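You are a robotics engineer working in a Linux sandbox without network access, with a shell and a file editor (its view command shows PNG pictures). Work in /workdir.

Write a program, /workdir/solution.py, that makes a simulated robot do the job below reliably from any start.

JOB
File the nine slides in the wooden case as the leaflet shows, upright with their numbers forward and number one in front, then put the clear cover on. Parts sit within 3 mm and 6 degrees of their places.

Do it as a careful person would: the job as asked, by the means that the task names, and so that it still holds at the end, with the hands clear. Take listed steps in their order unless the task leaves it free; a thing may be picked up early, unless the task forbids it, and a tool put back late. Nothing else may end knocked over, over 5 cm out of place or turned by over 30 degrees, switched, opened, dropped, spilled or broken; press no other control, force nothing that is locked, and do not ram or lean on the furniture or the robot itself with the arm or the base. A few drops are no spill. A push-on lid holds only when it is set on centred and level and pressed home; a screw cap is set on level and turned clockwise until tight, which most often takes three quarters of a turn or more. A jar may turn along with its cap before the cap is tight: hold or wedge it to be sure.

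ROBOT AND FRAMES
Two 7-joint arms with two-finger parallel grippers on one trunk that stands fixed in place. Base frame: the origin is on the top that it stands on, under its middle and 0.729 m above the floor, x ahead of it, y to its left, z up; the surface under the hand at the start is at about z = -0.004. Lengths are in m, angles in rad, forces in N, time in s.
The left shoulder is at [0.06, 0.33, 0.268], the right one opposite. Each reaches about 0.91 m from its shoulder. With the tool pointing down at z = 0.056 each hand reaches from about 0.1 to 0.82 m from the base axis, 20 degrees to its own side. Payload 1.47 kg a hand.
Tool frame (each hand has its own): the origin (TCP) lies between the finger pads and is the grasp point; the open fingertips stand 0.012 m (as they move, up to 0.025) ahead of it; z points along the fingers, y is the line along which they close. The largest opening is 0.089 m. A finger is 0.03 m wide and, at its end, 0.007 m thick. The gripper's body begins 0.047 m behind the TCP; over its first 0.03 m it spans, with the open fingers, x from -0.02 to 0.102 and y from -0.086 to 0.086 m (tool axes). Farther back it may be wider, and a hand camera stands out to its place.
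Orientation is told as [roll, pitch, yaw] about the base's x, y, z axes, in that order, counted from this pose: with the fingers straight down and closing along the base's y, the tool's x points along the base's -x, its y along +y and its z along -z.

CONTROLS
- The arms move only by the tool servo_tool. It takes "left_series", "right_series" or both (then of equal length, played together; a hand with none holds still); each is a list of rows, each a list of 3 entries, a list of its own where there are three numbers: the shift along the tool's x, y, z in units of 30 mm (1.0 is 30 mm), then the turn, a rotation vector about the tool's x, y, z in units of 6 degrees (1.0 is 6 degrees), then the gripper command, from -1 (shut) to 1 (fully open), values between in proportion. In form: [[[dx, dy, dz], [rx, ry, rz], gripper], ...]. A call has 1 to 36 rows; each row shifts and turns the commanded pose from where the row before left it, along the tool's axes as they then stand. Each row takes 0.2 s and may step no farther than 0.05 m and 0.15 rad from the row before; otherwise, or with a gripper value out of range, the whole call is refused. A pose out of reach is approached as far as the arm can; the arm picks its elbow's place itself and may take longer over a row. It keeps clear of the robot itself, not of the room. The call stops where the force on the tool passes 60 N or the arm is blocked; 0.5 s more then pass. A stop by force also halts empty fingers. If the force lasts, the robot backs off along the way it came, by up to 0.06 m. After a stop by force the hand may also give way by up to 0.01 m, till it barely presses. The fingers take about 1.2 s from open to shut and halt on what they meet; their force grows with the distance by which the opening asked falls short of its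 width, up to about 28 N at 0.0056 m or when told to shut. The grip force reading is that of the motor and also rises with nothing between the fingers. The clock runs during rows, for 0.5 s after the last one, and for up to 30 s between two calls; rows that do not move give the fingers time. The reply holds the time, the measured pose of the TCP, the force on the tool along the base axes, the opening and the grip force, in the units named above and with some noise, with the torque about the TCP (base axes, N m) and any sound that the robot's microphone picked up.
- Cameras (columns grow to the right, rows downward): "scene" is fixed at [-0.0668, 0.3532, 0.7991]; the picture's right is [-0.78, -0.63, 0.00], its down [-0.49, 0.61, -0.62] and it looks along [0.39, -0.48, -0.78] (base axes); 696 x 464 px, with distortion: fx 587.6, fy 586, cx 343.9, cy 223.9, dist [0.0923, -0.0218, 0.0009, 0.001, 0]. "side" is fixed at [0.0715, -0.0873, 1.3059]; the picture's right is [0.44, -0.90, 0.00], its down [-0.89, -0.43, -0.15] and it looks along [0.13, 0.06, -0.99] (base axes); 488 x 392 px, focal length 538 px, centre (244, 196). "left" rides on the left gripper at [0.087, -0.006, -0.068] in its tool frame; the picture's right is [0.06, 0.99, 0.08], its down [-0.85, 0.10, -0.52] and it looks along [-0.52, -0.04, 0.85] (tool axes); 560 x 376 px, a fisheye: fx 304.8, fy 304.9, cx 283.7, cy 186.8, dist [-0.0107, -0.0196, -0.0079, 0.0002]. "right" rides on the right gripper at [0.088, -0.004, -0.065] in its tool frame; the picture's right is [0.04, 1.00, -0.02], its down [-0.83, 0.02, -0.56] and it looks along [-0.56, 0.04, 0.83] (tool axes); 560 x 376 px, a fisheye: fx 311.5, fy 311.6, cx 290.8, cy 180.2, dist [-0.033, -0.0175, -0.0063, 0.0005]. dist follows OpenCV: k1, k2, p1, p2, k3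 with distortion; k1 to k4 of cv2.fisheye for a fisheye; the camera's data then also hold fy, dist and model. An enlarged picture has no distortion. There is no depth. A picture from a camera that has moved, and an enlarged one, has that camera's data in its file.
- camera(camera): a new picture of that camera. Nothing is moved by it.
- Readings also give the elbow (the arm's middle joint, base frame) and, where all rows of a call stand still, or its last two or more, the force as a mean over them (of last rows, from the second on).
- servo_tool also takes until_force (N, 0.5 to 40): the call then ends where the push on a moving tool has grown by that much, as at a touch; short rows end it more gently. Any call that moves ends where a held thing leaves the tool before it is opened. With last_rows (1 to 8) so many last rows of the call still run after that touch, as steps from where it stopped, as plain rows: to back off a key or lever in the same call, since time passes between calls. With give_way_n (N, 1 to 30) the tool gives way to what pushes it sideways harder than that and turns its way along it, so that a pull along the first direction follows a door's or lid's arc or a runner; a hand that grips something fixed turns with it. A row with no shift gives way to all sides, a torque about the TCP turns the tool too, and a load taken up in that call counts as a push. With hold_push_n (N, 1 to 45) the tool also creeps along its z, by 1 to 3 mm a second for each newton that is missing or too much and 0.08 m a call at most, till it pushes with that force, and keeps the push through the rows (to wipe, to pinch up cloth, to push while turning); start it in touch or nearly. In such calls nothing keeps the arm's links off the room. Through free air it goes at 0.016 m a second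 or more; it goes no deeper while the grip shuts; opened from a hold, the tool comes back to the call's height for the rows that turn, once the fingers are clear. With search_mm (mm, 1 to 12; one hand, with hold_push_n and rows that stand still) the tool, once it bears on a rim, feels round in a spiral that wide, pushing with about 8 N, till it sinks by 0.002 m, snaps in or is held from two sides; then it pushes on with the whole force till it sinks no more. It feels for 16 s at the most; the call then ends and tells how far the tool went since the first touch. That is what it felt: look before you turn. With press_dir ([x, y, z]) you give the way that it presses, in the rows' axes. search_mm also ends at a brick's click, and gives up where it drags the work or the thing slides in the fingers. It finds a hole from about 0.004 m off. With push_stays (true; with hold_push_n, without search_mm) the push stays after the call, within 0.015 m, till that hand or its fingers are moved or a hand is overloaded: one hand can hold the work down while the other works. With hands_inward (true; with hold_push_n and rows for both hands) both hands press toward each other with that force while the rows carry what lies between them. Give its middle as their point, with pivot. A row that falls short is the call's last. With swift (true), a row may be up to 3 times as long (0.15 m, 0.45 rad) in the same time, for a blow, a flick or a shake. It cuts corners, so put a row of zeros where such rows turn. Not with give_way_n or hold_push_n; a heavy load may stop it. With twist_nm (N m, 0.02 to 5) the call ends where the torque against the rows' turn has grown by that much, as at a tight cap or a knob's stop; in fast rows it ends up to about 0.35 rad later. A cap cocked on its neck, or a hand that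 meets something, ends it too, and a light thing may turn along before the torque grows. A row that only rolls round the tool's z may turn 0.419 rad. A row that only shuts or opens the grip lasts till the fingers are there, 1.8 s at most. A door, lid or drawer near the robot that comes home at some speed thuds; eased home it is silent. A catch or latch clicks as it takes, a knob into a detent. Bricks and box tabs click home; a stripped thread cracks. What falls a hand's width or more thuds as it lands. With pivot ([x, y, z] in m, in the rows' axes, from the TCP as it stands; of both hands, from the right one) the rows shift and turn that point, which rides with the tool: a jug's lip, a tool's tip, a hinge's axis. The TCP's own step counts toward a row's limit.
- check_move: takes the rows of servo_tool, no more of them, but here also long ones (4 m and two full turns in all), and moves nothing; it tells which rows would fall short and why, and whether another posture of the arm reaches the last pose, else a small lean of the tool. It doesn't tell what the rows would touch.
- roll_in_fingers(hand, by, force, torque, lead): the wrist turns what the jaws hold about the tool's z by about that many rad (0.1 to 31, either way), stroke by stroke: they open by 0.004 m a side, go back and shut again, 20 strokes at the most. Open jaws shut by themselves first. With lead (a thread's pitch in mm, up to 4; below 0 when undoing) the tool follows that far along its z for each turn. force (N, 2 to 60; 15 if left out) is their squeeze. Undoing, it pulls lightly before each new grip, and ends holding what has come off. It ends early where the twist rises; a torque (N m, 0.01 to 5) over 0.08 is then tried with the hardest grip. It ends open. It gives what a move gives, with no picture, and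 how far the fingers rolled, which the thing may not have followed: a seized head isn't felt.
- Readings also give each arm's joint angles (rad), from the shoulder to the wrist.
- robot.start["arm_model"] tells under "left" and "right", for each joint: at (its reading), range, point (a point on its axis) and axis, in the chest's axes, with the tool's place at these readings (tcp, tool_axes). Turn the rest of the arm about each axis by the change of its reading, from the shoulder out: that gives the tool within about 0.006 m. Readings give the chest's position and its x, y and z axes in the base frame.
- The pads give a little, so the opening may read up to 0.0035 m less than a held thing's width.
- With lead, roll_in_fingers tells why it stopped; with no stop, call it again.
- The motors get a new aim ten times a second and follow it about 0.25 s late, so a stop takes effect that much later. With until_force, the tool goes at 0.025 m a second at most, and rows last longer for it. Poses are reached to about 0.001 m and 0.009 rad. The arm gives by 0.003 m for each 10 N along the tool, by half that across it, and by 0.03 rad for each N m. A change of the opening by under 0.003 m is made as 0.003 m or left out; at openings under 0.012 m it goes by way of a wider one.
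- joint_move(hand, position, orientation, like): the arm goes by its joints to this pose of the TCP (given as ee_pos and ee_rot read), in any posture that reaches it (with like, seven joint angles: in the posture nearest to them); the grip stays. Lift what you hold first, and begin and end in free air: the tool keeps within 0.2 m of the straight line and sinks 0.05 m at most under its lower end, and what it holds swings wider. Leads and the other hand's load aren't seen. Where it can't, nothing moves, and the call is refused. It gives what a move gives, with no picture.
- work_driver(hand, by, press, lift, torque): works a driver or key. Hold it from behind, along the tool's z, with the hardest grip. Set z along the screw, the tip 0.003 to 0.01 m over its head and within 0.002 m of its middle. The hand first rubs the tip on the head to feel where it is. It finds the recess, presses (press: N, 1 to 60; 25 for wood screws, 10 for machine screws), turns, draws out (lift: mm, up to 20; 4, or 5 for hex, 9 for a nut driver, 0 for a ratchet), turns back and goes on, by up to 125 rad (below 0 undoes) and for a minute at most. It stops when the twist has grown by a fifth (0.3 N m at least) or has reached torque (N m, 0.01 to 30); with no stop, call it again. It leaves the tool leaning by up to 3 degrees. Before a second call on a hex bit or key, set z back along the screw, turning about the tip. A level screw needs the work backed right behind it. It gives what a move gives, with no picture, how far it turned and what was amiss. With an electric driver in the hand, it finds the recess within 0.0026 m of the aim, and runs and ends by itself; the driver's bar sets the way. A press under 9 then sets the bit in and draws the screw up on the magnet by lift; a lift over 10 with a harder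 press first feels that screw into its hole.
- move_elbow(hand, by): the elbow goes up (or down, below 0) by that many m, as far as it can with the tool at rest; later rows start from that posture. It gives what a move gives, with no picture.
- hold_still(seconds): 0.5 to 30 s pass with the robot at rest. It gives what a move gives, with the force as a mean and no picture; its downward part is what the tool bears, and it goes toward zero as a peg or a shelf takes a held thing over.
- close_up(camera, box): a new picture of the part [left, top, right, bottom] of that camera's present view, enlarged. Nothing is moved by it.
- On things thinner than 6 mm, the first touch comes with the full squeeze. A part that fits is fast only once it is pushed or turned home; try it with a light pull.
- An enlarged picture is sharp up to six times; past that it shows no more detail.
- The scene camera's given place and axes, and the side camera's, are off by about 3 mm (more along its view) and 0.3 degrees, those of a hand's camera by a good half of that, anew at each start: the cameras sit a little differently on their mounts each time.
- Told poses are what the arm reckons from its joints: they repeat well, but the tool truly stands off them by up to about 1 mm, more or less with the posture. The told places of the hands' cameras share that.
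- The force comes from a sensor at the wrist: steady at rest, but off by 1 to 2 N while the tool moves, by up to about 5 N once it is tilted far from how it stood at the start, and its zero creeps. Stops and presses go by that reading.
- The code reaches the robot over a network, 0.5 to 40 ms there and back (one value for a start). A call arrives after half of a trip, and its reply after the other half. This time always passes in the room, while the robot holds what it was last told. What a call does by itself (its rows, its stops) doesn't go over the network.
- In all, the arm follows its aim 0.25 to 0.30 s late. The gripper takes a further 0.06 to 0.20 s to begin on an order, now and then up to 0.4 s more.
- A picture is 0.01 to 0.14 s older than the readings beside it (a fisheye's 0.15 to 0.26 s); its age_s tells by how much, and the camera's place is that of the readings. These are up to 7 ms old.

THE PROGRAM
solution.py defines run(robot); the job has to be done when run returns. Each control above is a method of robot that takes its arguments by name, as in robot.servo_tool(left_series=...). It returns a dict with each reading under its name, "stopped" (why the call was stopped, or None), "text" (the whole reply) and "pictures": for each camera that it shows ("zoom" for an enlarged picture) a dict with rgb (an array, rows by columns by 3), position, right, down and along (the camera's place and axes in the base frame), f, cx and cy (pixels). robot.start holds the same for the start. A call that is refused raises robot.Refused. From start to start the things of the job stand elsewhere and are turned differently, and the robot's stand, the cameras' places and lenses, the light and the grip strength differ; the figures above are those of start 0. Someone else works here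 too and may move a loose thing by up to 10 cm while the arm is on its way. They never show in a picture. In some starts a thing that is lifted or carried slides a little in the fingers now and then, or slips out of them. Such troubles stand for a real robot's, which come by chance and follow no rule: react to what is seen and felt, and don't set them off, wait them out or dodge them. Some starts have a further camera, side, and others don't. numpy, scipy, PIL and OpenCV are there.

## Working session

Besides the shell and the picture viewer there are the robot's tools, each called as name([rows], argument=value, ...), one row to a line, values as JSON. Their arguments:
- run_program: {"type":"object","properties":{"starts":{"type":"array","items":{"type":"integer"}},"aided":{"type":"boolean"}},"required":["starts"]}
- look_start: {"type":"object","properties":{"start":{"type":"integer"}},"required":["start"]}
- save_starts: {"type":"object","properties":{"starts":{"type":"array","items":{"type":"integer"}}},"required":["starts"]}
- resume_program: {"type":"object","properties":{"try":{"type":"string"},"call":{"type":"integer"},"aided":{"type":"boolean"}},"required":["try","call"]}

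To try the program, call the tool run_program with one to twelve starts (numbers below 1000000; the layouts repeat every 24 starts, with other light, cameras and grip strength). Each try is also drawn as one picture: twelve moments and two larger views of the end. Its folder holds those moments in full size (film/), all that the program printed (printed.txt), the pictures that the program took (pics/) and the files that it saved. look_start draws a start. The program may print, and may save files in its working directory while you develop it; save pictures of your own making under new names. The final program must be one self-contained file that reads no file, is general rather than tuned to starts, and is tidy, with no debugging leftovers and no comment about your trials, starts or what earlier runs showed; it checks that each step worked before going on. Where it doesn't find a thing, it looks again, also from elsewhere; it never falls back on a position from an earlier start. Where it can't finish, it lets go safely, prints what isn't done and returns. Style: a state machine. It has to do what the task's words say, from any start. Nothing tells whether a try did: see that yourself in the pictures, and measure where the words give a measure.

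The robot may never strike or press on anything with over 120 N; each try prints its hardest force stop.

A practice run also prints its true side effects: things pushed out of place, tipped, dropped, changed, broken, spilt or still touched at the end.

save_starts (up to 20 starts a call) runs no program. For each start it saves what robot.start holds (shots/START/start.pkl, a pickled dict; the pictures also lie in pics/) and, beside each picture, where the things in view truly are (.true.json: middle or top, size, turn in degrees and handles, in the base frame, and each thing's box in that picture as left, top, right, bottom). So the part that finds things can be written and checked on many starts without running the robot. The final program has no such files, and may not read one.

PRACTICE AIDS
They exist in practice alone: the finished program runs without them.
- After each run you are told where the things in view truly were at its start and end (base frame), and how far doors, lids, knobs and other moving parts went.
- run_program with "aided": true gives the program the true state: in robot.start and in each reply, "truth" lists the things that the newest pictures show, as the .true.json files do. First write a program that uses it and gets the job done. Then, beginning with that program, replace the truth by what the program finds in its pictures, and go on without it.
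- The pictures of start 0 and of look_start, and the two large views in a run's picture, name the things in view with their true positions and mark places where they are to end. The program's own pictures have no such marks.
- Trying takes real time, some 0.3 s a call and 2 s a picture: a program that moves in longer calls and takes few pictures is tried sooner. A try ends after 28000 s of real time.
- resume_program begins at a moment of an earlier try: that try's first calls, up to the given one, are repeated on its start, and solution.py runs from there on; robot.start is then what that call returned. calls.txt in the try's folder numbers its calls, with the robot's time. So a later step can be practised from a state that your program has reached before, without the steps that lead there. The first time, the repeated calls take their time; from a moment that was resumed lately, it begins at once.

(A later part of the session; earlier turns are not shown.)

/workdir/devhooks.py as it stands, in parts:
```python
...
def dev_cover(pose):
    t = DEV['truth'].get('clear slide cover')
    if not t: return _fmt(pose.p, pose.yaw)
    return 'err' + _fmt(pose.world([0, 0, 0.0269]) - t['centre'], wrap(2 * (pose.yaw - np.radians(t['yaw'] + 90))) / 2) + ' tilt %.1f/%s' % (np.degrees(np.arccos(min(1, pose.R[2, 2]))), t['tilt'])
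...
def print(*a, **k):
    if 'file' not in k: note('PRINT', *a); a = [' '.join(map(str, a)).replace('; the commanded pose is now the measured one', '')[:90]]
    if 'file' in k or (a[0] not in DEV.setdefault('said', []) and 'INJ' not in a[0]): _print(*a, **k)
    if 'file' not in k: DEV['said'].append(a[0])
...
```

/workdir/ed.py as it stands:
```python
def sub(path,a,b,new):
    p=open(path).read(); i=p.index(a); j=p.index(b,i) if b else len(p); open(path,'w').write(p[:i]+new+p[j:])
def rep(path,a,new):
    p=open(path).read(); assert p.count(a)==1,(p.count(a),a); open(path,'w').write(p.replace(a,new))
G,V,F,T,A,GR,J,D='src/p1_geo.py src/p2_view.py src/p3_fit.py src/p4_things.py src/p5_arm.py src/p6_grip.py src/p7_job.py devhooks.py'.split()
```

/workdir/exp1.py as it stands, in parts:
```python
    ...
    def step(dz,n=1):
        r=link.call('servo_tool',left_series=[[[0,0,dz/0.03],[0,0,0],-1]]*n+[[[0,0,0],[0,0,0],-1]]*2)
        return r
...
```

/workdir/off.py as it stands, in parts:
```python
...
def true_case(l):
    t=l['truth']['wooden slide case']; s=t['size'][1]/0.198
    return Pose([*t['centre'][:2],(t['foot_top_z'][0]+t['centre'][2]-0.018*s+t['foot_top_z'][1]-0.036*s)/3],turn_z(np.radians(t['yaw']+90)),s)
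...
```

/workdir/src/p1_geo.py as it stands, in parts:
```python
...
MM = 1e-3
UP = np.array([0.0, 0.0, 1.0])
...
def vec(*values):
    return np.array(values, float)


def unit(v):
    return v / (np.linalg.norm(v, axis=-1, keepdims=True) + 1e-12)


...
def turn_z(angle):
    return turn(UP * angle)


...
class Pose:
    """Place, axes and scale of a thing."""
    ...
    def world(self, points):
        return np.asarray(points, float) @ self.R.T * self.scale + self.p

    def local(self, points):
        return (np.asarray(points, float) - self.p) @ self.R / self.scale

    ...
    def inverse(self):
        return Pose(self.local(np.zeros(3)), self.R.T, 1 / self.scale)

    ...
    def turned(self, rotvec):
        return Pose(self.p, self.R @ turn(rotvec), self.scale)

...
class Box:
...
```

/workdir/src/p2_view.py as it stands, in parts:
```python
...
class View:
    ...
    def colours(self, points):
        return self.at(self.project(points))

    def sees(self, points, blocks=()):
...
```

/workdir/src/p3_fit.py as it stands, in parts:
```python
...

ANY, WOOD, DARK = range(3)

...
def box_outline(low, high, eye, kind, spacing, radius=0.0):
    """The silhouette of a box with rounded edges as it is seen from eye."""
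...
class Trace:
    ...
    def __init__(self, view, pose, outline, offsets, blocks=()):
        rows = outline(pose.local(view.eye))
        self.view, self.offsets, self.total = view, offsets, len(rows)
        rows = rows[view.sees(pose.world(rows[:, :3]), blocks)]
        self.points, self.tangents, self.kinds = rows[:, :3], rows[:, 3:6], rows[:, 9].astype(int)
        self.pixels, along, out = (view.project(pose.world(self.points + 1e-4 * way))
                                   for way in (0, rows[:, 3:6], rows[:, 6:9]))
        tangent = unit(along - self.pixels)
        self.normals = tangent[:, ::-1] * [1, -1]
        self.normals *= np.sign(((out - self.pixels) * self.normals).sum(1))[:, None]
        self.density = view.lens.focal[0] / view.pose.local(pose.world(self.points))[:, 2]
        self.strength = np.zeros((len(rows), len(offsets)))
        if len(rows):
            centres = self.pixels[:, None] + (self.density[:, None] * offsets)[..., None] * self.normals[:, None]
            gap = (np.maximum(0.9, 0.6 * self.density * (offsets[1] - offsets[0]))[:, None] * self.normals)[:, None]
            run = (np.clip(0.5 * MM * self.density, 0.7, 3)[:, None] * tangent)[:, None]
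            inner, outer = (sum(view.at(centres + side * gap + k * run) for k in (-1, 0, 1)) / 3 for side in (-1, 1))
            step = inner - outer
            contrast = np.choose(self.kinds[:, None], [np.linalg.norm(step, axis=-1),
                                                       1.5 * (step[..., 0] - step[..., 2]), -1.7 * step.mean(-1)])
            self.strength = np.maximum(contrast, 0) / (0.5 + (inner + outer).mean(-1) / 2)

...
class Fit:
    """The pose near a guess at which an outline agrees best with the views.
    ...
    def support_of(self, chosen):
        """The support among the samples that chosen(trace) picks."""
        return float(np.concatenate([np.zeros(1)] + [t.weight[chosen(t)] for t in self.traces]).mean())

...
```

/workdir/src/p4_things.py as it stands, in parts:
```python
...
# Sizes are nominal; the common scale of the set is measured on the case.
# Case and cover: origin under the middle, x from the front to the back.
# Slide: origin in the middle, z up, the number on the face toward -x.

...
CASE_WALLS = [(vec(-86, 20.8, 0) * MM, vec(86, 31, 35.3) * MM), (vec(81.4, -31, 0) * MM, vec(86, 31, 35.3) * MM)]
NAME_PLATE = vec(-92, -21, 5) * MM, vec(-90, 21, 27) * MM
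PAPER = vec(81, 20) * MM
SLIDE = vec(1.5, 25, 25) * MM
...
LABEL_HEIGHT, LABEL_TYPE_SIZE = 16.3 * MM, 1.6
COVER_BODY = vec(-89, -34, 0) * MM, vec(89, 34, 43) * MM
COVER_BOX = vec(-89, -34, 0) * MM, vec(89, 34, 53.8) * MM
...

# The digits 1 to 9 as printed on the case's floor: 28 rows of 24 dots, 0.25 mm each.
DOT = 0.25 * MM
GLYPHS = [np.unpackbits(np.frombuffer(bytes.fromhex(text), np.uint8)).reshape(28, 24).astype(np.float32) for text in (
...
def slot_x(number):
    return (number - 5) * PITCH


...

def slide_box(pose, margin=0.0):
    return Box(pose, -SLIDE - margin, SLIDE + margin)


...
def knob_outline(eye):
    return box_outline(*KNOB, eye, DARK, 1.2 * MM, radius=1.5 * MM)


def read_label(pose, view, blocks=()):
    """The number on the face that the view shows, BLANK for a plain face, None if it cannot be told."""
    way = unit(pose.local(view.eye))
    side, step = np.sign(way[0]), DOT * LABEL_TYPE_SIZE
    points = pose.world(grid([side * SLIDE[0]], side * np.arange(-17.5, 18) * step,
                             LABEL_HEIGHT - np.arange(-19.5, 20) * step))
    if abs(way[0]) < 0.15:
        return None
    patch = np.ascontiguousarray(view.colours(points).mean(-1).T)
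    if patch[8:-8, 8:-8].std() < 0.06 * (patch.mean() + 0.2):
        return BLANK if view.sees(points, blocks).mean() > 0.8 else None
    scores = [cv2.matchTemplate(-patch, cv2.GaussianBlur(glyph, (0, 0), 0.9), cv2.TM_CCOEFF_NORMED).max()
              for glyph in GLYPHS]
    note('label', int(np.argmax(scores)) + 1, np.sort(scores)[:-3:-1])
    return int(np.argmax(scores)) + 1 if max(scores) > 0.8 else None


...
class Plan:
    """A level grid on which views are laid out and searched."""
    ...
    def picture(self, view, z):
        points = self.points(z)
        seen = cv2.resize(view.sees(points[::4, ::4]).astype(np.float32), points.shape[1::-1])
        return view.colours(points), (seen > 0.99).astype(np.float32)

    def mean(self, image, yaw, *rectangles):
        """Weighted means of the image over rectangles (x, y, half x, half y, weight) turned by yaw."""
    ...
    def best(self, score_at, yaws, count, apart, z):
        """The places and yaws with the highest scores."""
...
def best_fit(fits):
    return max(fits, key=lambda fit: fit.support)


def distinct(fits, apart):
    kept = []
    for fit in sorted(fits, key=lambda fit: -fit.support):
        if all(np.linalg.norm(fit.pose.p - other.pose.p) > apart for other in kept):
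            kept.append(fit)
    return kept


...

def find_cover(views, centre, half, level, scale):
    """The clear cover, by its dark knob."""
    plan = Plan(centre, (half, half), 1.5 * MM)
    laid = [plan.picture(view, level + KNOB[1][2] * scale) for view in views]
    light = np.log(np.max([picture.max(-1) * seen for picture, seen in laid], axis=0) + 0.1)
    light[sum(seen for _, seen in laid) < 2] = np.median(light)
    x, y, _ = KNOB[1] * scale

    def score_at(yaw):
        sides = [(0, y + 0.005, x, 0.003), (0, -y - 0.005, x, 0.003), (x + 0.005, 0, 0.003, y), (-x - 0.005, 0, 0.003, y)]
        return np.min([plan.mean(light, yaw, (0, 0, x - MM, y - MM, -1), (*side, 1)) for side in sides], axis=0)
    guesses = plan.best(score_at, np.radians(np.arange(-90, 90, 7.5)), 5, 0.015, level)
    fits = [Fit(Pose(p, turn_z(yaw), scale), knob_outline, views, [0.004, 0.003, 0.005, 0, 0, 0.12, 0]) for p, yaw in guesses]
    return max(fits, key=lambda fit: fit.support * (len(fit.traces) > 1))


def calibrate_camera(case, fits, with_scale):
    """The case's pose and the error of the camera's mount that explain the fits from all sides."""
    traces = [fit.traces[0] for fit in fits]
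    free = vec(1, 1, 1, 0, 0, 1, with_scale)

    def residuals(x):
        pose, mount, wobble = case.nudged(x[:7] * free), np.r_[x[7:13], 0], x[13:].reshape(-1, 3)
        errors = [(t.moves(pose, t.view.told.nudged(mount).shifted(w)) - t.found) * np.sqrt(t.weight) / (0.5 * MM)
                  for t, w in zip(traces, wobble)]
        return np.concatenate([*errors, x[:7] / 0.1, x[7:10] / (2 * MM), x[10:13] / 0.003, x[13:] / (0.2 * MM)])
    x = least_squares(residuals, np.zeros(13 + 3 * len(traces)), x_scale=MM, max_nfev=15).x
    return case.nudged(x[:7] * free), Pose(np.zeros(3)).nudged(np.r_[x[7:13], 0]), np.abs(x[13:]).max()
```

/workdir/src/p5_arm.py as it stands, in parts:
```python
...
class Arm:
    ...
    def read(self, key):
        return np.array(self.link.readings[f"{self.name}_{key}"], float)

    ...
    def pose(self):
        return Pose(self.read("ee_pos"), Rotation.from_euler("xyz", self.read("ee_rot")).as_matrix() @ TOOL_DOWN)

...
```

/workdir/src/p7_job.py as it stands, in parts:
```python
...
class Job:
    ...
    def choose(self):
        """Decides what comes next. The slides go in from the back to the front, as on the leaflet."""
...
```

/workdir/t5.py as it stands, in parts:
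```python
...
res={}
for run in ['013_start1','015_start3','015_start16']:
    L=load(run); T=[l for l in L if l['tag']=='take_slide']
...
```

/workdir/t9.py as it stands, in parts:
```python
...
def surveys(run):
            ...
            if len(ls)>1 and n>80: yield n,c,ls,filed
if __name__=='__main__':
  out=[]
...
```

```bash
cd /workdir && cp -r src src_018 && cat > e3.py <<'E'
from ed import *
rep(F,"ANY, WOOD, DARK = range(3)","ANY, FAINT, WOOD, DARK = range(4)")
sub(F,"            contrast = np.choose(","            self.strength = np.maximum",'''            size = np.linalg.norm(step, axis=-1)
            contrast = np.choose(self.kinds[:, None],
                                 [size, 2 * size, 1.5 * (step[..., 0] - step[..., 2]), -1.7 * step.mean(-1)])
''')
rep(T,'''# Case and cover: origin under the middle, x from the front to the back.
''','''# Case: origin under the middle, x from the front to the back. Cover: origin at the foot of its knob.
''')
sub(T,"COVER_BODY = ","\n# The digits",'''COVER_BODY = vec(-89, -34, -43) * MM, vec(89, 34, 0) * MM
COVER_BOX = vec(-89, -34, -43) * MM, vec(89, 34, 10.8) * MM
KNOB = vec(-20, -8, -0.5) * MM, vec(20, 8, 10.8) * MM
''')
rep(T,'''def slide_box(''','''def case_ribs(case):
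    """The cores of the ribs between the slots."""
    return [Box(case.turned(UP * side) @ Pose([slot_x(number + 0.5), 0, 0]), *RIB)
            for side in (0, np.pi) for number in range(10)]


def slide_box(''')
rep(T,"NAME_PLATE = ","RIB = vec(-6, 20.8, 0) * MM, vec(6, 31, 32) * MM\nNAME_PLATE = ")
rep(T,'''def read_label(''','''def cover_outline(eye):
    return np.vstack([knob_outline(eye), box_outline(*COVER_BODY, eye, FAINT, 4 * MM)])


def frame_breaks(pose, views, blocks):
    """The share of the way round a slide's frame at which its colour breaks. A real frame is plain."""
    breaks, size = [np.zeros(10)], vec(0, 21, 21) * MM
    for view in views:
        way = unit(pose.local(view.eye))
        face = vec(np.sign(way[0]) * SLIDE[0], 0, 0)
        rows = box_outline(face - size, face + size, 100 * face, ANY, 2 * MM)
        off_label = (rows[:, 2] < 20 * MM) | (np.abs(rows[:, 1]) > 11 * MM)
        rows = rows[off_label & view.sees(pose.world(rows[:, :3]), blocks)]
        if abs(way[0]) > 0.25 and len(rows):
            a, b = (view.colours(pose.world(rows[:, :3] + step * rows[:, 3:6])) for step in (-MM, MM))
            breaks.append(np.linalg.norm(a - b, axis=-1) > 0.1 * (0.5 + a.mean(-1)))
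    return np.concatenate(breaks).mean()


def read_label(''')
rep(T,'''    if patch[8:-8, 8:-8].std() < 0.06 * (patch.mean() + 0.2):
''','''    if (patch - cv2.GaussianBlur(patch, (0, 0), 8))[8:-8, 8:-8].std() < 0.05 * (patch.mean() + 0.2):
''')
sub(T,"def find_cover(","def calibrate_camera",'''def knob_candidates(views, plan, z, scale, count):
    """Level poses of the cover at which the top of its dark knob may lie at this height."""
    laid = [plan.picture(view, z) for view in views]
    light = np.log(np.max([picture.max(-1) * seen for picture, seen in laid], axis=0) + 0.1)
    light[sum(seen for _, seen in laid) < 2] = np.median(light)
    x, y, top = KNOB[1] * scale
    sides = [side for k in (-1, 1) for side in ((0, k * (y + 5 * MM), x, 3 * MM), (k * (x + 5 * MM), 0, 3 * MM, y))]

    def score_at(yaw):
        return np.min([plan.mean(light, yaw, (0, 0, x - MM, y - MM, -1), (*side, 1)) for side in sides], axis=0)
    guesses = plan.best(score_at, np.radians(np.arange(-90, 90, 7.5)), count, 0.015, z - top)
    return [Pose(p, turn_z(yaw), scale) for p, yaw in guesses]


def find_standing_cover(views, centre, half, level, scale):
    """The cover as it stands on the board, or None."""
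    guesses = knob_candidates(views, Plan(centre, (half, half), 1.5 * MM), level + 53.8 * MM * scale, scale, 5)
    fit = best_fit(Fit(guess, cover_outline, views, [0.004, 0.003, 0.005, 0, 0, 0.12, 0]) for guess in guesses)
    return fit


def find_fallen_cover(views, centre, half, level, scale):
    """The cover at any height and rolled any way about its length, or None."""
    plan = Plan(centre, (half, half), 2 * MM)
    guesses = [guess for z in np.arange(0.008, 0.12, 0.012) for guess in knob_candidates(views, plan, level + z, scale, 3)]
    knobs = distinct([Fit(guess, knob_outline, views, [0.004, 0.004, 0.007, 0.4, 0.3, 0.12, 0]) for guess in guesses], 0.02)
    middle = Pose(UP * KNOB[1][2] / 2)
    fits = [Fit((knob.pose @ middle).turned([roll, 0, 0]) @ middle.inverse(), cover_outline, views,
                [0.003, 0.003, 0.004, 0.17, 0.12, 0.07, 0], reach=0.01)
            for knob in knobs[:4] for roll in np.radians(np.arange(0, 360, 20))]
    return best_fit(Fit(fit.pose, cover_outline, views, [0.002, 0.002, 0.003, 0.1, 0.05, 0.03, 0]) for fit in sorted(fits, key=lambda f: -f.support)[:6]), knobs, fits


''')
E
python3 e3.py; cat > t11.py <<'E'
exec(open('t9.py').read().split("if __name__")[0])
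def rep(f,t):
    P=f.pose; return '%.2f knob %.2f body %.2f n%d %s tilt %.0f'%(f.support,f.support_of(lambda tr:tr.kinds==DARK),f.support_of(lambda tr:tr.kinds==FAINT),len(f.traces),(P.world([0,0,-0.0161])-t['centre'])*1e3,np.degrees(np.arccos(P.R[2,2])))
for run,lo,cnt in (('019_start25',930,4),('019_start10',880,4),('019_start47',770,1),('013_start1',560,2)):
    k=0
    for n,c,ls,filed in surveys(run):
        if n<lo or k>=cnt: continue
        k+=1; views=[view(l) for l in ls]; case=true_case(ls[-1]); area=views,c,0.15,case.p[2],case.scale; t=ls[-1]['truth']['clear slide cover']
        t0=time.time(); f=find_standing_cover(*area); g,knobs,fits=find_fallen_cover(*area)
        print(run,n,'off',(t['centre']-c)[:2],t['tilt'],'\n   S',rep(f,t),'\n   F',rep(g,t),'%.0fs'%(time.time()-t0),[('%.2f/%.0f'%(k.support,np.linalg.norm(k.pose.p-t['centre'])*1e3)) for k in knobs[:5]])
E
python3 t11.py
```

```text
019_start25 933 off [ 0.01 -0.07] 155 
   S 0.27 knob 0.34 body 0.22 n3 [ 56.64 118.02   2.17] tilt 0 
   F 0.36 knob 0.51 body 0.25 n3 [-75.81 123.22   2.32] tilt 107 7s ['0.47/120', '0.42/119', '0.41/131', '0.40/137', '0.39/139']
019_start25 948 off [ 0.01 -0.29] 155 
   S 0.14 knob 0.17 body 0.12 n3 [-60.27 163.08  -1.1 ] tilt 0 
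   F 0.51 knob 0.49 body 0.53 n3 [ 44.83 126.38  -4.13] tilt 47 6s ['0.35/149', '0.29/436', '0.26/220', '0.25/235', '0.22/385']
019_start25 971 off [ 0.02 -0.13] 155 
   S 0.27 knob 0.33 body 0.22 n3 [-68.25 120.58   5.38] tilt 0 
   F 0.37 knob 0.33 body 0.39 n3 [-68.13 109.52 -25.86] tilt 37 6s ['0.48/129', '0.45/123', '0.40/131', '0.35/141', '0.34/125']
019_start25 984 off [ 0.01 -0.29] 155 
   S 0.13 knob 0.14 body 0.11 n3 [-66.   164.05  -0.63] tilt 0 
   F 0.34 knob 0.39 body 0.26 n3 [149.81 423.98 -24.98] tilt 91 6s ['0.32/397', '0.28/437', '0.27/237', '0.26/221', '0.24/420']
019_start10 884 off [-0.01 -0.11] 155 
   S 0.15 knob 0.16 body 0.14 n3 [ 51.4  145.96   1.38] tilt 0 
   F 0.31 knob 0.44 body 0.22 n3 [ 57.43 152.94  37.49] tilt 158 6s ['0.43/161', '0.37/159', '0.36/155', '0.31/163', '0.25/152']
019_start10 901 off [-0.01 -0.31] 155 
   S 0.18 knob 0.21 body 0.14 n3 [151.03 242.4    1.86] tilt 0 
   F 0.38 knob 0.41 body 0.35 n3 [ 84.66 163.69 -22.56] tilt 101 5s ['0.32/288', '0.20/204', '0.18/219', '0.17/302', '0.17/234']
019_start10 916 off [-0.01  0.01] 155 
   S 0.26 knob 0.46 body 0.07 n3 [-28.77 139.42  -6.72] tilt 0 
   F 0.53 knob 0.43 body 0.61 n3 [ 39.36 147.9   16.68] tilt 53 6s ['0.54/138', '0.30/158', '0.26/135', '0.26/92', '0.25/166']
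019_start10 931 off [-0.01 -0.15] 155 
   S 0.17 knob 0.15 body 0.18 n3 [ 12.46 144.58  -2.61] tilt 0 
   F 0.34 knob 0.57 body 0.18 n3 [ 18.2  152.36 -10.78] tilt 89 6s ['0.40/150', '0.37/189', '0.35/165', '0.32/156', '0.32/167']
019_start47 774 off [ 0.01 -0.02] 0 
   S 0.68 knob 0.91 body 0.51 n3 [0.52 0.29 0.73] tilt 0 
   F 0.70 knob 0.92 body 0.55 n3 [0.5  0.4  0.75] tilt 1 7s ['0.94/16', '0.56/90', '0.50/110', '0.47/95', '0.46/96']
```

```bash
cd /workdir && ls && wc -l src/*.py && cat build.sh && cat ed.py && cat src/p1_geo.py src/p2*.py
```

```text
build.sh
collect1.py
collect2.py
devhooks.py
e1.py
e2.py
e3.py
ed.py
exp1.py
exp2.py
f.sh
glyphs.txt
hist.py
inject.py
lib0.py
m1.py
m2.pkl
m2.py
m3.pkl
m3.py
m4.pkl
m4.py
m5.py
mont.py
off.py
pics
q.py
runs
shots
show.py
solution.py
src
src_018
start0
sum.sh
t1.py
t10.py
t11.py
t2.py
t3.py
t4.py
t5.py
t6.py
t7.py
t8.py
t9.py
tik.py
v
  131 src/p1_geo.py
   92 src/p2_view.py
  144 src/p3_fit.py
  443 src/p4_things.py
  254 src/p5_arm.py
   68 src/p6_grip.py
  601 src/p7_job.py
 1733 total
#!/bin/bash
cd /workdir; python3 - "$1" <<'PY'
import glob,sys,re
s='\n\n\n'.join(open(f).read().strip('\n') for f in sorted(glob.glob('src/p*.py')))+'\n'
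if sys.argv[1]=='final':
    s='\n'.join(l for l in s.split('\n') if not re.search(r'\bnote\(|\bdev_\w+\(',l))
    for i,l in enumerate(s.split('\n')):
        if len(l)>120: print('long',i+1,len(l),l.strip()[:70])
else:
    s+='\n\n'+open('devhooks.py').read()
    if sys.argv[1]: s+='\n'+open(sys.argv[1]).read()
open('solution.py','w').write(s); compile(s,'solution.py','exec'); print(len(s.split('\n')),'lines')
PY
def sub(path,a,b,new):
    p=open(path).read(); i=p.index(a); j=p.index(b,i) if b else len(p); open(path,'w').write(p[:i]+new+p[j:])
def rep(path,a,new):
    p=open(path).read(); assert p.count(a)==1,(p.count(a),a); open(path,'w').write(p.replace(a,new))
G,V,F,T,A,GR,J,D='src/p1_geo.py src/p2_view.py src/p3_fit.py src/p4_things.py src/p5_arm.py src/p6_grip.py src/p7_job.py devhooks.py'.split()
"""Files nine lecture slides in their case, in the leaflet's order, and puts the cover on."""
import contextlib
import copy
import functools
import itertools

import cv2
import numpy as np
from scipy import ndimage
from scipy.optimize import least_squares
from scipy.spatial.transform import Rotation

MM = 1e-3
UP = np.array([0.0, 0.0, 1.0])
TOOL_DOWN = np.diag([-1.0, 1.0, -1.0])


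# ---------------------------------------------------------------- geometry

def vec(*values):
    return np.array(values, float)


def unit(v):
    return v / (np.linalg.norm(v, axis=-1, keepdims=True) + 1e-12)


def wrap(angle):
    return (angle + np.pi) % (2 * np.pi) - np.pi


def turn(rotvec):
    return cv2.Rodrigues(np.asarray(rotvec, float))[0]


def turn_z(angle):
    return turn(UP * angle)


def rotvec_of(matrix):
    return Rotation.from_matrix(matrix).as_rotvec()


def grid(first, second, third):
    return np.stack(np.meshgrid(first, second, third, indexing="ij"), -1).squeeze()


def corners(low, high, margin=0.0):
    return grid(*zip(np.subtract(low, margin), np.add(high, margin))).reshape(-1, 3)


class Pose:
    """Place, axes and scale of a thing."""

    def __init__(self, p, R=np.eye(3), scale=1.0):
        self.p, self.R, self.scale = np.array(p, float), np.array(R, float), scale

    def world(self, points):
        return np.asarray(points, float) @ self.R.T * self.scale + self.p

    def local(self, points):
        return (np.asarray(points, float) - self.p) @ self.R / self.scale

    def __matmul__(self, other):
        return Pose(self.world(other.p), self.R @ other.R, self.scale * other.scale)

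    def inverse(self):
        return Pose(self.local(np.zeros(3)), self.R.T, 1 / self.scale)

    def shifted(self, shift):
        return Pose(self.p + shift, self.R, self.scale)

    def at_height(self, z):
        return self.shifted(UP * (z - self.p[2]))

    def turned(self, rotvec):
        return Pose(self.p, self.R @ turn(rotvec), self.scale)

    def toward(self, other, share):
        return Pose(self.p + share * (other.p - self.p), turn(share * rotvec_of(other.R @ self.R.T)) @ self.R)

    def rigid(self):
        return Pose(self.p, self.R)

    def near(self, other, distance, angle=np.inf):
        return np.linalg.norm(self.p - other.p) < distance and np.linalg.norm(rotvec_of(self.R.T @ other.R)) < angle

    def nudged(self, step):
        """The pose after a shift, a turn (both in its own axes) and a change of scale."""
        return Pose(self.p + self.R @ step[:3], self.R @ turn(step[3:6]), self.scale * (1 + step[6]))

    @property
    def yaw(self):
        return np.arctan2(self.R[1, 0], self.R[0, 0])


def tool_axes(yaw, pitch=0.0):
    return turn_z(yaw) @ turn([0, pitch, 0]) @ TOOL_DOWN


def lean_of(tool):
    return np.arccos(np.clip(-tool.R[2, 2], -1, 1))


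def yaw_of(tool):
    """The tool's turn about the vertical once its lean is taken out."""
    level = turn(-unit(np.cross(-UP, tool.R[:, 2])) * lean_of(tool)) @ tool.R @ TOOL_DOWN
    return np.arctan2(level[1, 0], level[0, 0])


class Box:
    def __init__(self, pose, low, high):
        self.pose, self.low, self.high = pose, np.array(low, float), np.array(high, float)

    def hides(self, points, eye):
        start = self.pose.local(points)
        way = self.pose.local(eye) - start + 1e-12
        a, b = (self.low - start) / way, (self.high - start) / way
        enter, leave = np.minimum(a, b).max(-1), np.maximum(a, b).min(-1)
        return (enter < leave) & (leave > 0) & (enter < 1)

    def points(self, spacing):
        lines = [np.linspace(a, b, 2 + int((b - a) / spacing)) for a, b in zip(self.low, self.high)]
        return self.pose.world(grid(*lines).reshape(-1, 3))

    def distance(self, points):
        q = self.pose.local(points)
        out = np.maximum(self.low - q, q - self.high)
        return (np.linalg.norm(np.maximum(out, 0), axis=-1) + np.minimum(out.max(-1), 0)) * self.pose.scale


# ---------------------------------------------------------------- pictures

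def fingertip(opening):
    """How far the fingertips stand ahead of the TCP at this opening."""
    return np.sqrt(0.055 ** 2 - (opening / 2 - 0.009) ** 2) - 0.030


def finger_boxes(tool, opening, margin=0.0):
    """Pad, bracket and links of both fingers."""
    tip, half = fingertip(opening), opening / 2
    parts = [(vec(-0.015, half, tip - 0.04), vec(0.015, half + 0.007, tip)),
             (vec(-0.01, half, tip - 0.04), vec(0.01, half + 0.014, tip - 0.0065)),
             (vec(-0.016, half, -0.05), vec(0.016, half + 0.018, tip - 0.035)),
             (vec(-0.016, half, -0.07), vec(0.016, half + 0.045, tip - 0.046))]
    return [Box(tool.turned(UP * side), low - margin, high + margin) for low, high in parts for side in (0, np.pi)]


def hand_boxes(tool, opening):
    """Fingers, body and camera."""
    return finger_boxes(tool, opening) + [Box(tool, [-0.04, -0.055, -0.27], [0.04, 0.055, -0.055]),
                                          Box(tool, [0, -0.035, -0.12], [0.105, 0.035, -0.045])]


@functools.cache
def hand_points(opening):
    boxes = hand_boxes(Pose(np.zeros(3)), opening)
    return np.vstack([box.points(3 * MM if index < 4 else 12 * MM) for index, box in enumerate(boxes)])


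def clearance(tool, opening, obstacles):
    points = tool.world(hand_points(opening))
    return min((box.distance(points).min() for box in obstacles), default=1.0)


class Lens:
    def __init__(self, picture):
        self.focal = vec(picture["f"], picture.get("fy", picture["f"]))
        self.centre = vec(picture["cx"], picture["cy"]) - 0.5
        self.size = np.array(picture["rgb"].shape[1::-1])
        self.model, self.dist = picture.get("model"), picture.get("dist")

    def pixels(self, q):
        """Pixels of points given in the camera's frame."""
        r = np.hypot(q[..., 0], q[..., 1]) + 1e-12
        if self.model == "fisheye":
            t = np.arctan2(r, q[..., 2])
            t = t * np.polyval([*self.dist[::-1], 1], np.minimum(t * t, 1.5))
        else:
            t = r / np.maximum(q[..., 2], 1e-6)
            if self.dist is not None:
                t = t * np.polyval([self.dist[1], self.dist[0], 1], np.minimum(t * t, 1.5))
        return q[..., :2] * (t / r)[..., None] * self.focal + self.centre


def camera_pose(picture):
    u, _, v = np.linalg.svd(np.array([picture["right"], picture["down"], picture["along"]], float).T)
    return Pose(picture["position"], u @ v)


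class View:
    """A picture with its camera's pose and the robot's parts that block it."""

    def __init__(self, picture, correction=Pose(np.zeros(3)), blocks=()):
        self.lens = Lens(picture)
        self.told = camera_pose(picture)
        self.pose = self.told @ correction
        self.image = cv2.GaussianBlur(np.asarray(picture["rgb"], np.float32) / 255, (0, 0), 0.6)
        self.blocks = list(blocks)

    @property
    def eye(self):
        return self.pose.p

    def project(self, points):
        return self.lens.pixels(self.pose.local(points))

    def at(self, pixels):
        grid = np.clip(pixels, -9, 9999).astype(np.float32).reshape(len(pixels), -1, 2)
        colours = cv2.remap(self.image, grid, None, cv2.INTER_LINEAR, borderMode=cv2.BORDER_REPLICATE)
        return colours.reshape(*pixels.shape[:-1], 3)

    def colours(self, points):
        return self.at(self.project(points))

    def sees(self, points, blocks=()):
        pixels = self.project(points)
        seen = ((pixels > 2) & (pixels < self.lens.size - 3)).all(-1)
        for box in (*self.blocks, *blocks):
            seen &= ~box.hides(points, self.eye)
        return seen
```

```bash
cd /workdir && cat src/p3*.py
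```

```text
# ---------------------------------------------------------------- fitting outlines to pictures
# An outline is an array with one row for each sample: its point, its tangent, its outward
# direction (all in the thing's own frame) and the kind of contrast expected there.

ANY, FAINT, WOOD, DARK = range(4)


def edge(a, b, outward, kind, spacing):
    count = max(2, int(np.linalg.norm(b - a) / spacing))
    points = a + (np.arange(count)[:, None] + 0.5) / count * (b - a)
    return np.hstack([points, np.tile(np.r_[unit(b - a), outward, kind], (count, 1))])


def box_outline(low, high, eye, kind, spacing, radius=0.0):
    """The silhouette of a box with rounded edges as it is seen from eye."""
    bounds, rows = {-1: low + radius, 1: high - radius}, [np.zeros((0, 10))]
    for k in range(3):
        i, j = (k + 1) % 3, (k + 2) % 3
        for si in (-1, 1):
            for sj in (-1, 1):
                a = bounds[-1].copy()
                a[i], a[j] = bounds[si][i], bounds[sj][j]
                if (si * (eye - a)[i] > 0) != (sj * (eye - a)[j] > 0):
                    b = a.copy()
                    b[k] = bounds[1][k]
                    outward = unit(np.cross(b - a, eye - a))
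                    outward *= np.sign(si * outward[i] + sj * outward[j])
                    rows.append(edge(a + radius * outward, b + radius * outward, outward, kind, spacing))
    return np.vstack(rows)


class Trace:
    """The contrast that one view shows across each visible sample of an outline."""

    def __init__(self, view, pose, outline, offsets, blocks=()):
        rows = outline(pose.local(view.eye))
        self.view, self.offsets, self.total = view, offsets, len(rows)
        rows = rows[view.sees(pose.world(rows[:, :3]), blocks)]
        self.points, self.tangents, self.kinds = rows[:, :3], rows[:, 3:6], rows[:, 9].astype(int)
        self.pixels, along, out = (view.project(pose.world(self.points + 1e-4 * way))
                                   for way in (0, rows[:, 3:6], rows[:, 6:9]))
        tangent = unit(along - self.pixels)
        self.normals = tangent[:, ::-1] * [1, -1]
        self.normals *= np.sign(((out - self.pixels) * self.normals).sum(1))[:, None]
        self.density = view.lens.focal[0] / view.pose.local(pose.world(self.points))[:, 2]
        self.strength = np.zeros((len(rows), len(offsets)))
        if len(rows):
            centres = self.pixels[:, None] + (self.density[:, None] * offsets)[..., None] * self.normals[:, None]
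            gap = (np.maximum(0.9, 0.6 * self.density * (offsets[1] - offsets[0]))[:, None] * self.normals)[:, None]
            run = (np.clip(0.5 * MM * self.density, 0.7, 3)[:, None] * tangent)[:, None]
            inner, outer = (sum(view.at(centres + side * gap + k * run) for k in (-1, 0, 1)) / 3 for side in (-1, 1))
            step = inner - outer
            size = np.linalg.norm(step, axis=-1)
            contrast = np.choose(self.kinds[:, None],
                                 [size, 2 * size, 1.5 * (step[..., 0] - step[..., 2]), -1.7 * step.mean(-1)])
            self.strength = np.maximum(contrast, 0) / (0.5 + (inner + outer).mean(-1) / 2)

    def moves(self, pose, camera=None):
        """How far each sample moves across its edge (m) when the thing, or the camera, has this pose."""
        pixels = self.view.lens.pixels((camera or self.view.pose).local(pose.world(self.points)))
        return ((pixels - self.pixels) * self.normals).sum(1) / self.density

    def peaks(self, expected, radius):
        """Offset and weight of the best edge near the expected offset of each sample."""
        s = self.strength
        is_peak = (s[:, 1:-1] >= s[:, :-2]) & (s[:, 1:-1] > s[:, 2:])
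        near = np.exp(-0.5 * ((self.offsets[1:-1] - expected[:, None]) / radius) ** 2)
        best = np.argmax(is_peak * s[:, 1:-1] * near, axis=1) + 1
        index = np.arange(len(s))
        before, peak, after = s[index, best - 1], s[index, best], s[index, best + 1]
        fraction = np.clip(0.5 * (before - after) / (before - 2 * peak + after - 1e-9), -0.5, 0.5)
        weight = peak ** 2 / (peak ** 2 + 0.07 ** 2) * is_peak[index, best - 1]
        return self.offsets[best] + fraction * (self.offsets[1] - self.offsets[0]), weight


class Fit:
    """The pose near a guess at which an outline agrees best with the views.

    spread gives how far the guess may be off: shifts, turns (in the thing's axes) and scale.
    support is the share of the visible outline that lies on an edge, seen the share visible."""

    def __init__(self, guess, outline, views, spread, blocks=(), reach=None):
        spread = np.array(spread, float)
        self.pose, self.traces, self.support, self.supports, self.seen = guess, [], 0.0, [0.0], 0.0
        reach = reach or spread[:3].max() + 1.5 * MM
        total = np.zeros(7)
        for search, span in ((True, reach), (False, 1.5 * MM)):
            offsets = np.linspace(-span, span, 2 * int(np.clip(span / (0.15 * MM), 12, 40)) + 1)
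            traces = [Trace(view, self.pose, outline, offsets, blocks) for view in views]
            self.traces = [trace for trace in traces if len(trace.points) >= 8]
            if not self.traces:
                return
            slopes = [np.array([t.moves(self.pose.nudged(1e-3 * step)) * 1e3 for step in np.diag(spread)]).T
                      for t in self.traces]
            x = self.search(np.vstack(slopes), offsets) if search else np.zeros(7)
            x = self.refine(x, slopes, total, max(0.35 * MM, 1.5 * (offsets[1] - offsets[0])))
            self.pose, total = self.pose.nudged(x * spread), total + x
        self.seen = sum(len(t.points) for t in self.traces) / sum(t.total for t in self.traces)

    def support_of(self, chosen):
        """The support among the samples that chosen(trace) picks."""
        return float(np.concatenate([np.zeros(1)] + [t.weight[chosen(t)] for t in self.traces]).mean())

    def weakest(self, *axes):
        """The least support among the edges that run along each of these axes."""
        return min(self.support_of(lambda trace: np.abs(trace.tangents[:, axis]) > 0.7) for axis in axes)

    def shows(self, support, each_way):
        """Whether the outline has this support in all, and each_way along two directions at least."""
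        return self.support > support and sorted(self.weakest(axis) for axis in range(3))[1] > each_way

    def search(self, slopes, offsets):
        strength = np.vstack([trace.strength for trace in self.traces])
        merit, step = strength / (strength + 0.15), offsets[1] - offsets[0]
        random, best = np.random.default_rng(0), np.zeros((1, 7))
        rows = np.arange(len(merit))
        for width, count in ((1.0, 1500), (0.35, 800), (0.12, 500), (0.04, 300)):
            tried = best[random.integers(len(best), size=count)] + random.uniform(-width, width, (count, 7))
            tried = np.vstack([best, np.clip(tried, -1.2, 1.2)])
            slack = max(0.5, 0.1 * width * len(offsets) / 2)
            soft = ndimage.gaussian_filter1d(ndimage.maximum_filter1d(merit, 1 + 2 * int(slack / 2)), slack)
            soft[:, [0, -1]] = 0
            bins = np.clip(np.rint((tried @ slopes.T - offsets[0]) / step), 0, len(offsets) - 1).astype(int)
            score = soft[rows, bins].mean(1) - 0.004 * (tried ** 2).sum(1)
            best = tried[np.argsort(-score)[:25]]
        return best[0]

    def refine(self, x, slopes, total, radius):
        for factor in (1.6, 1.3, 1, 1):
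            normal, right, agreed = np.eye(7) * 4, -(total + x) * 4, []
            for trace, slope in zip(self.traces, slopes):
                near = factor * max(radius, 0.8 / trace.density.mean())
                offset, weight = trace.peaks(slope @ x, near)
                error = offset - slope @ x
                agreed.append(weight * np.exp(-0.5 * (error / near) ** 2))
                weighted = slope.T * agreed[-1] / near ** 2
                normal, right = normal + weighted @ slope, right + weighted @ error
                trace.found, trace.weight = offset, agreed[-1]
            x = x + np.linalg.solve(normal, right)
        self.supports = [float(weights.mean()) for weights in agreed]
        self.support = float(np.concatenate(agreed).mean())
        return x
```

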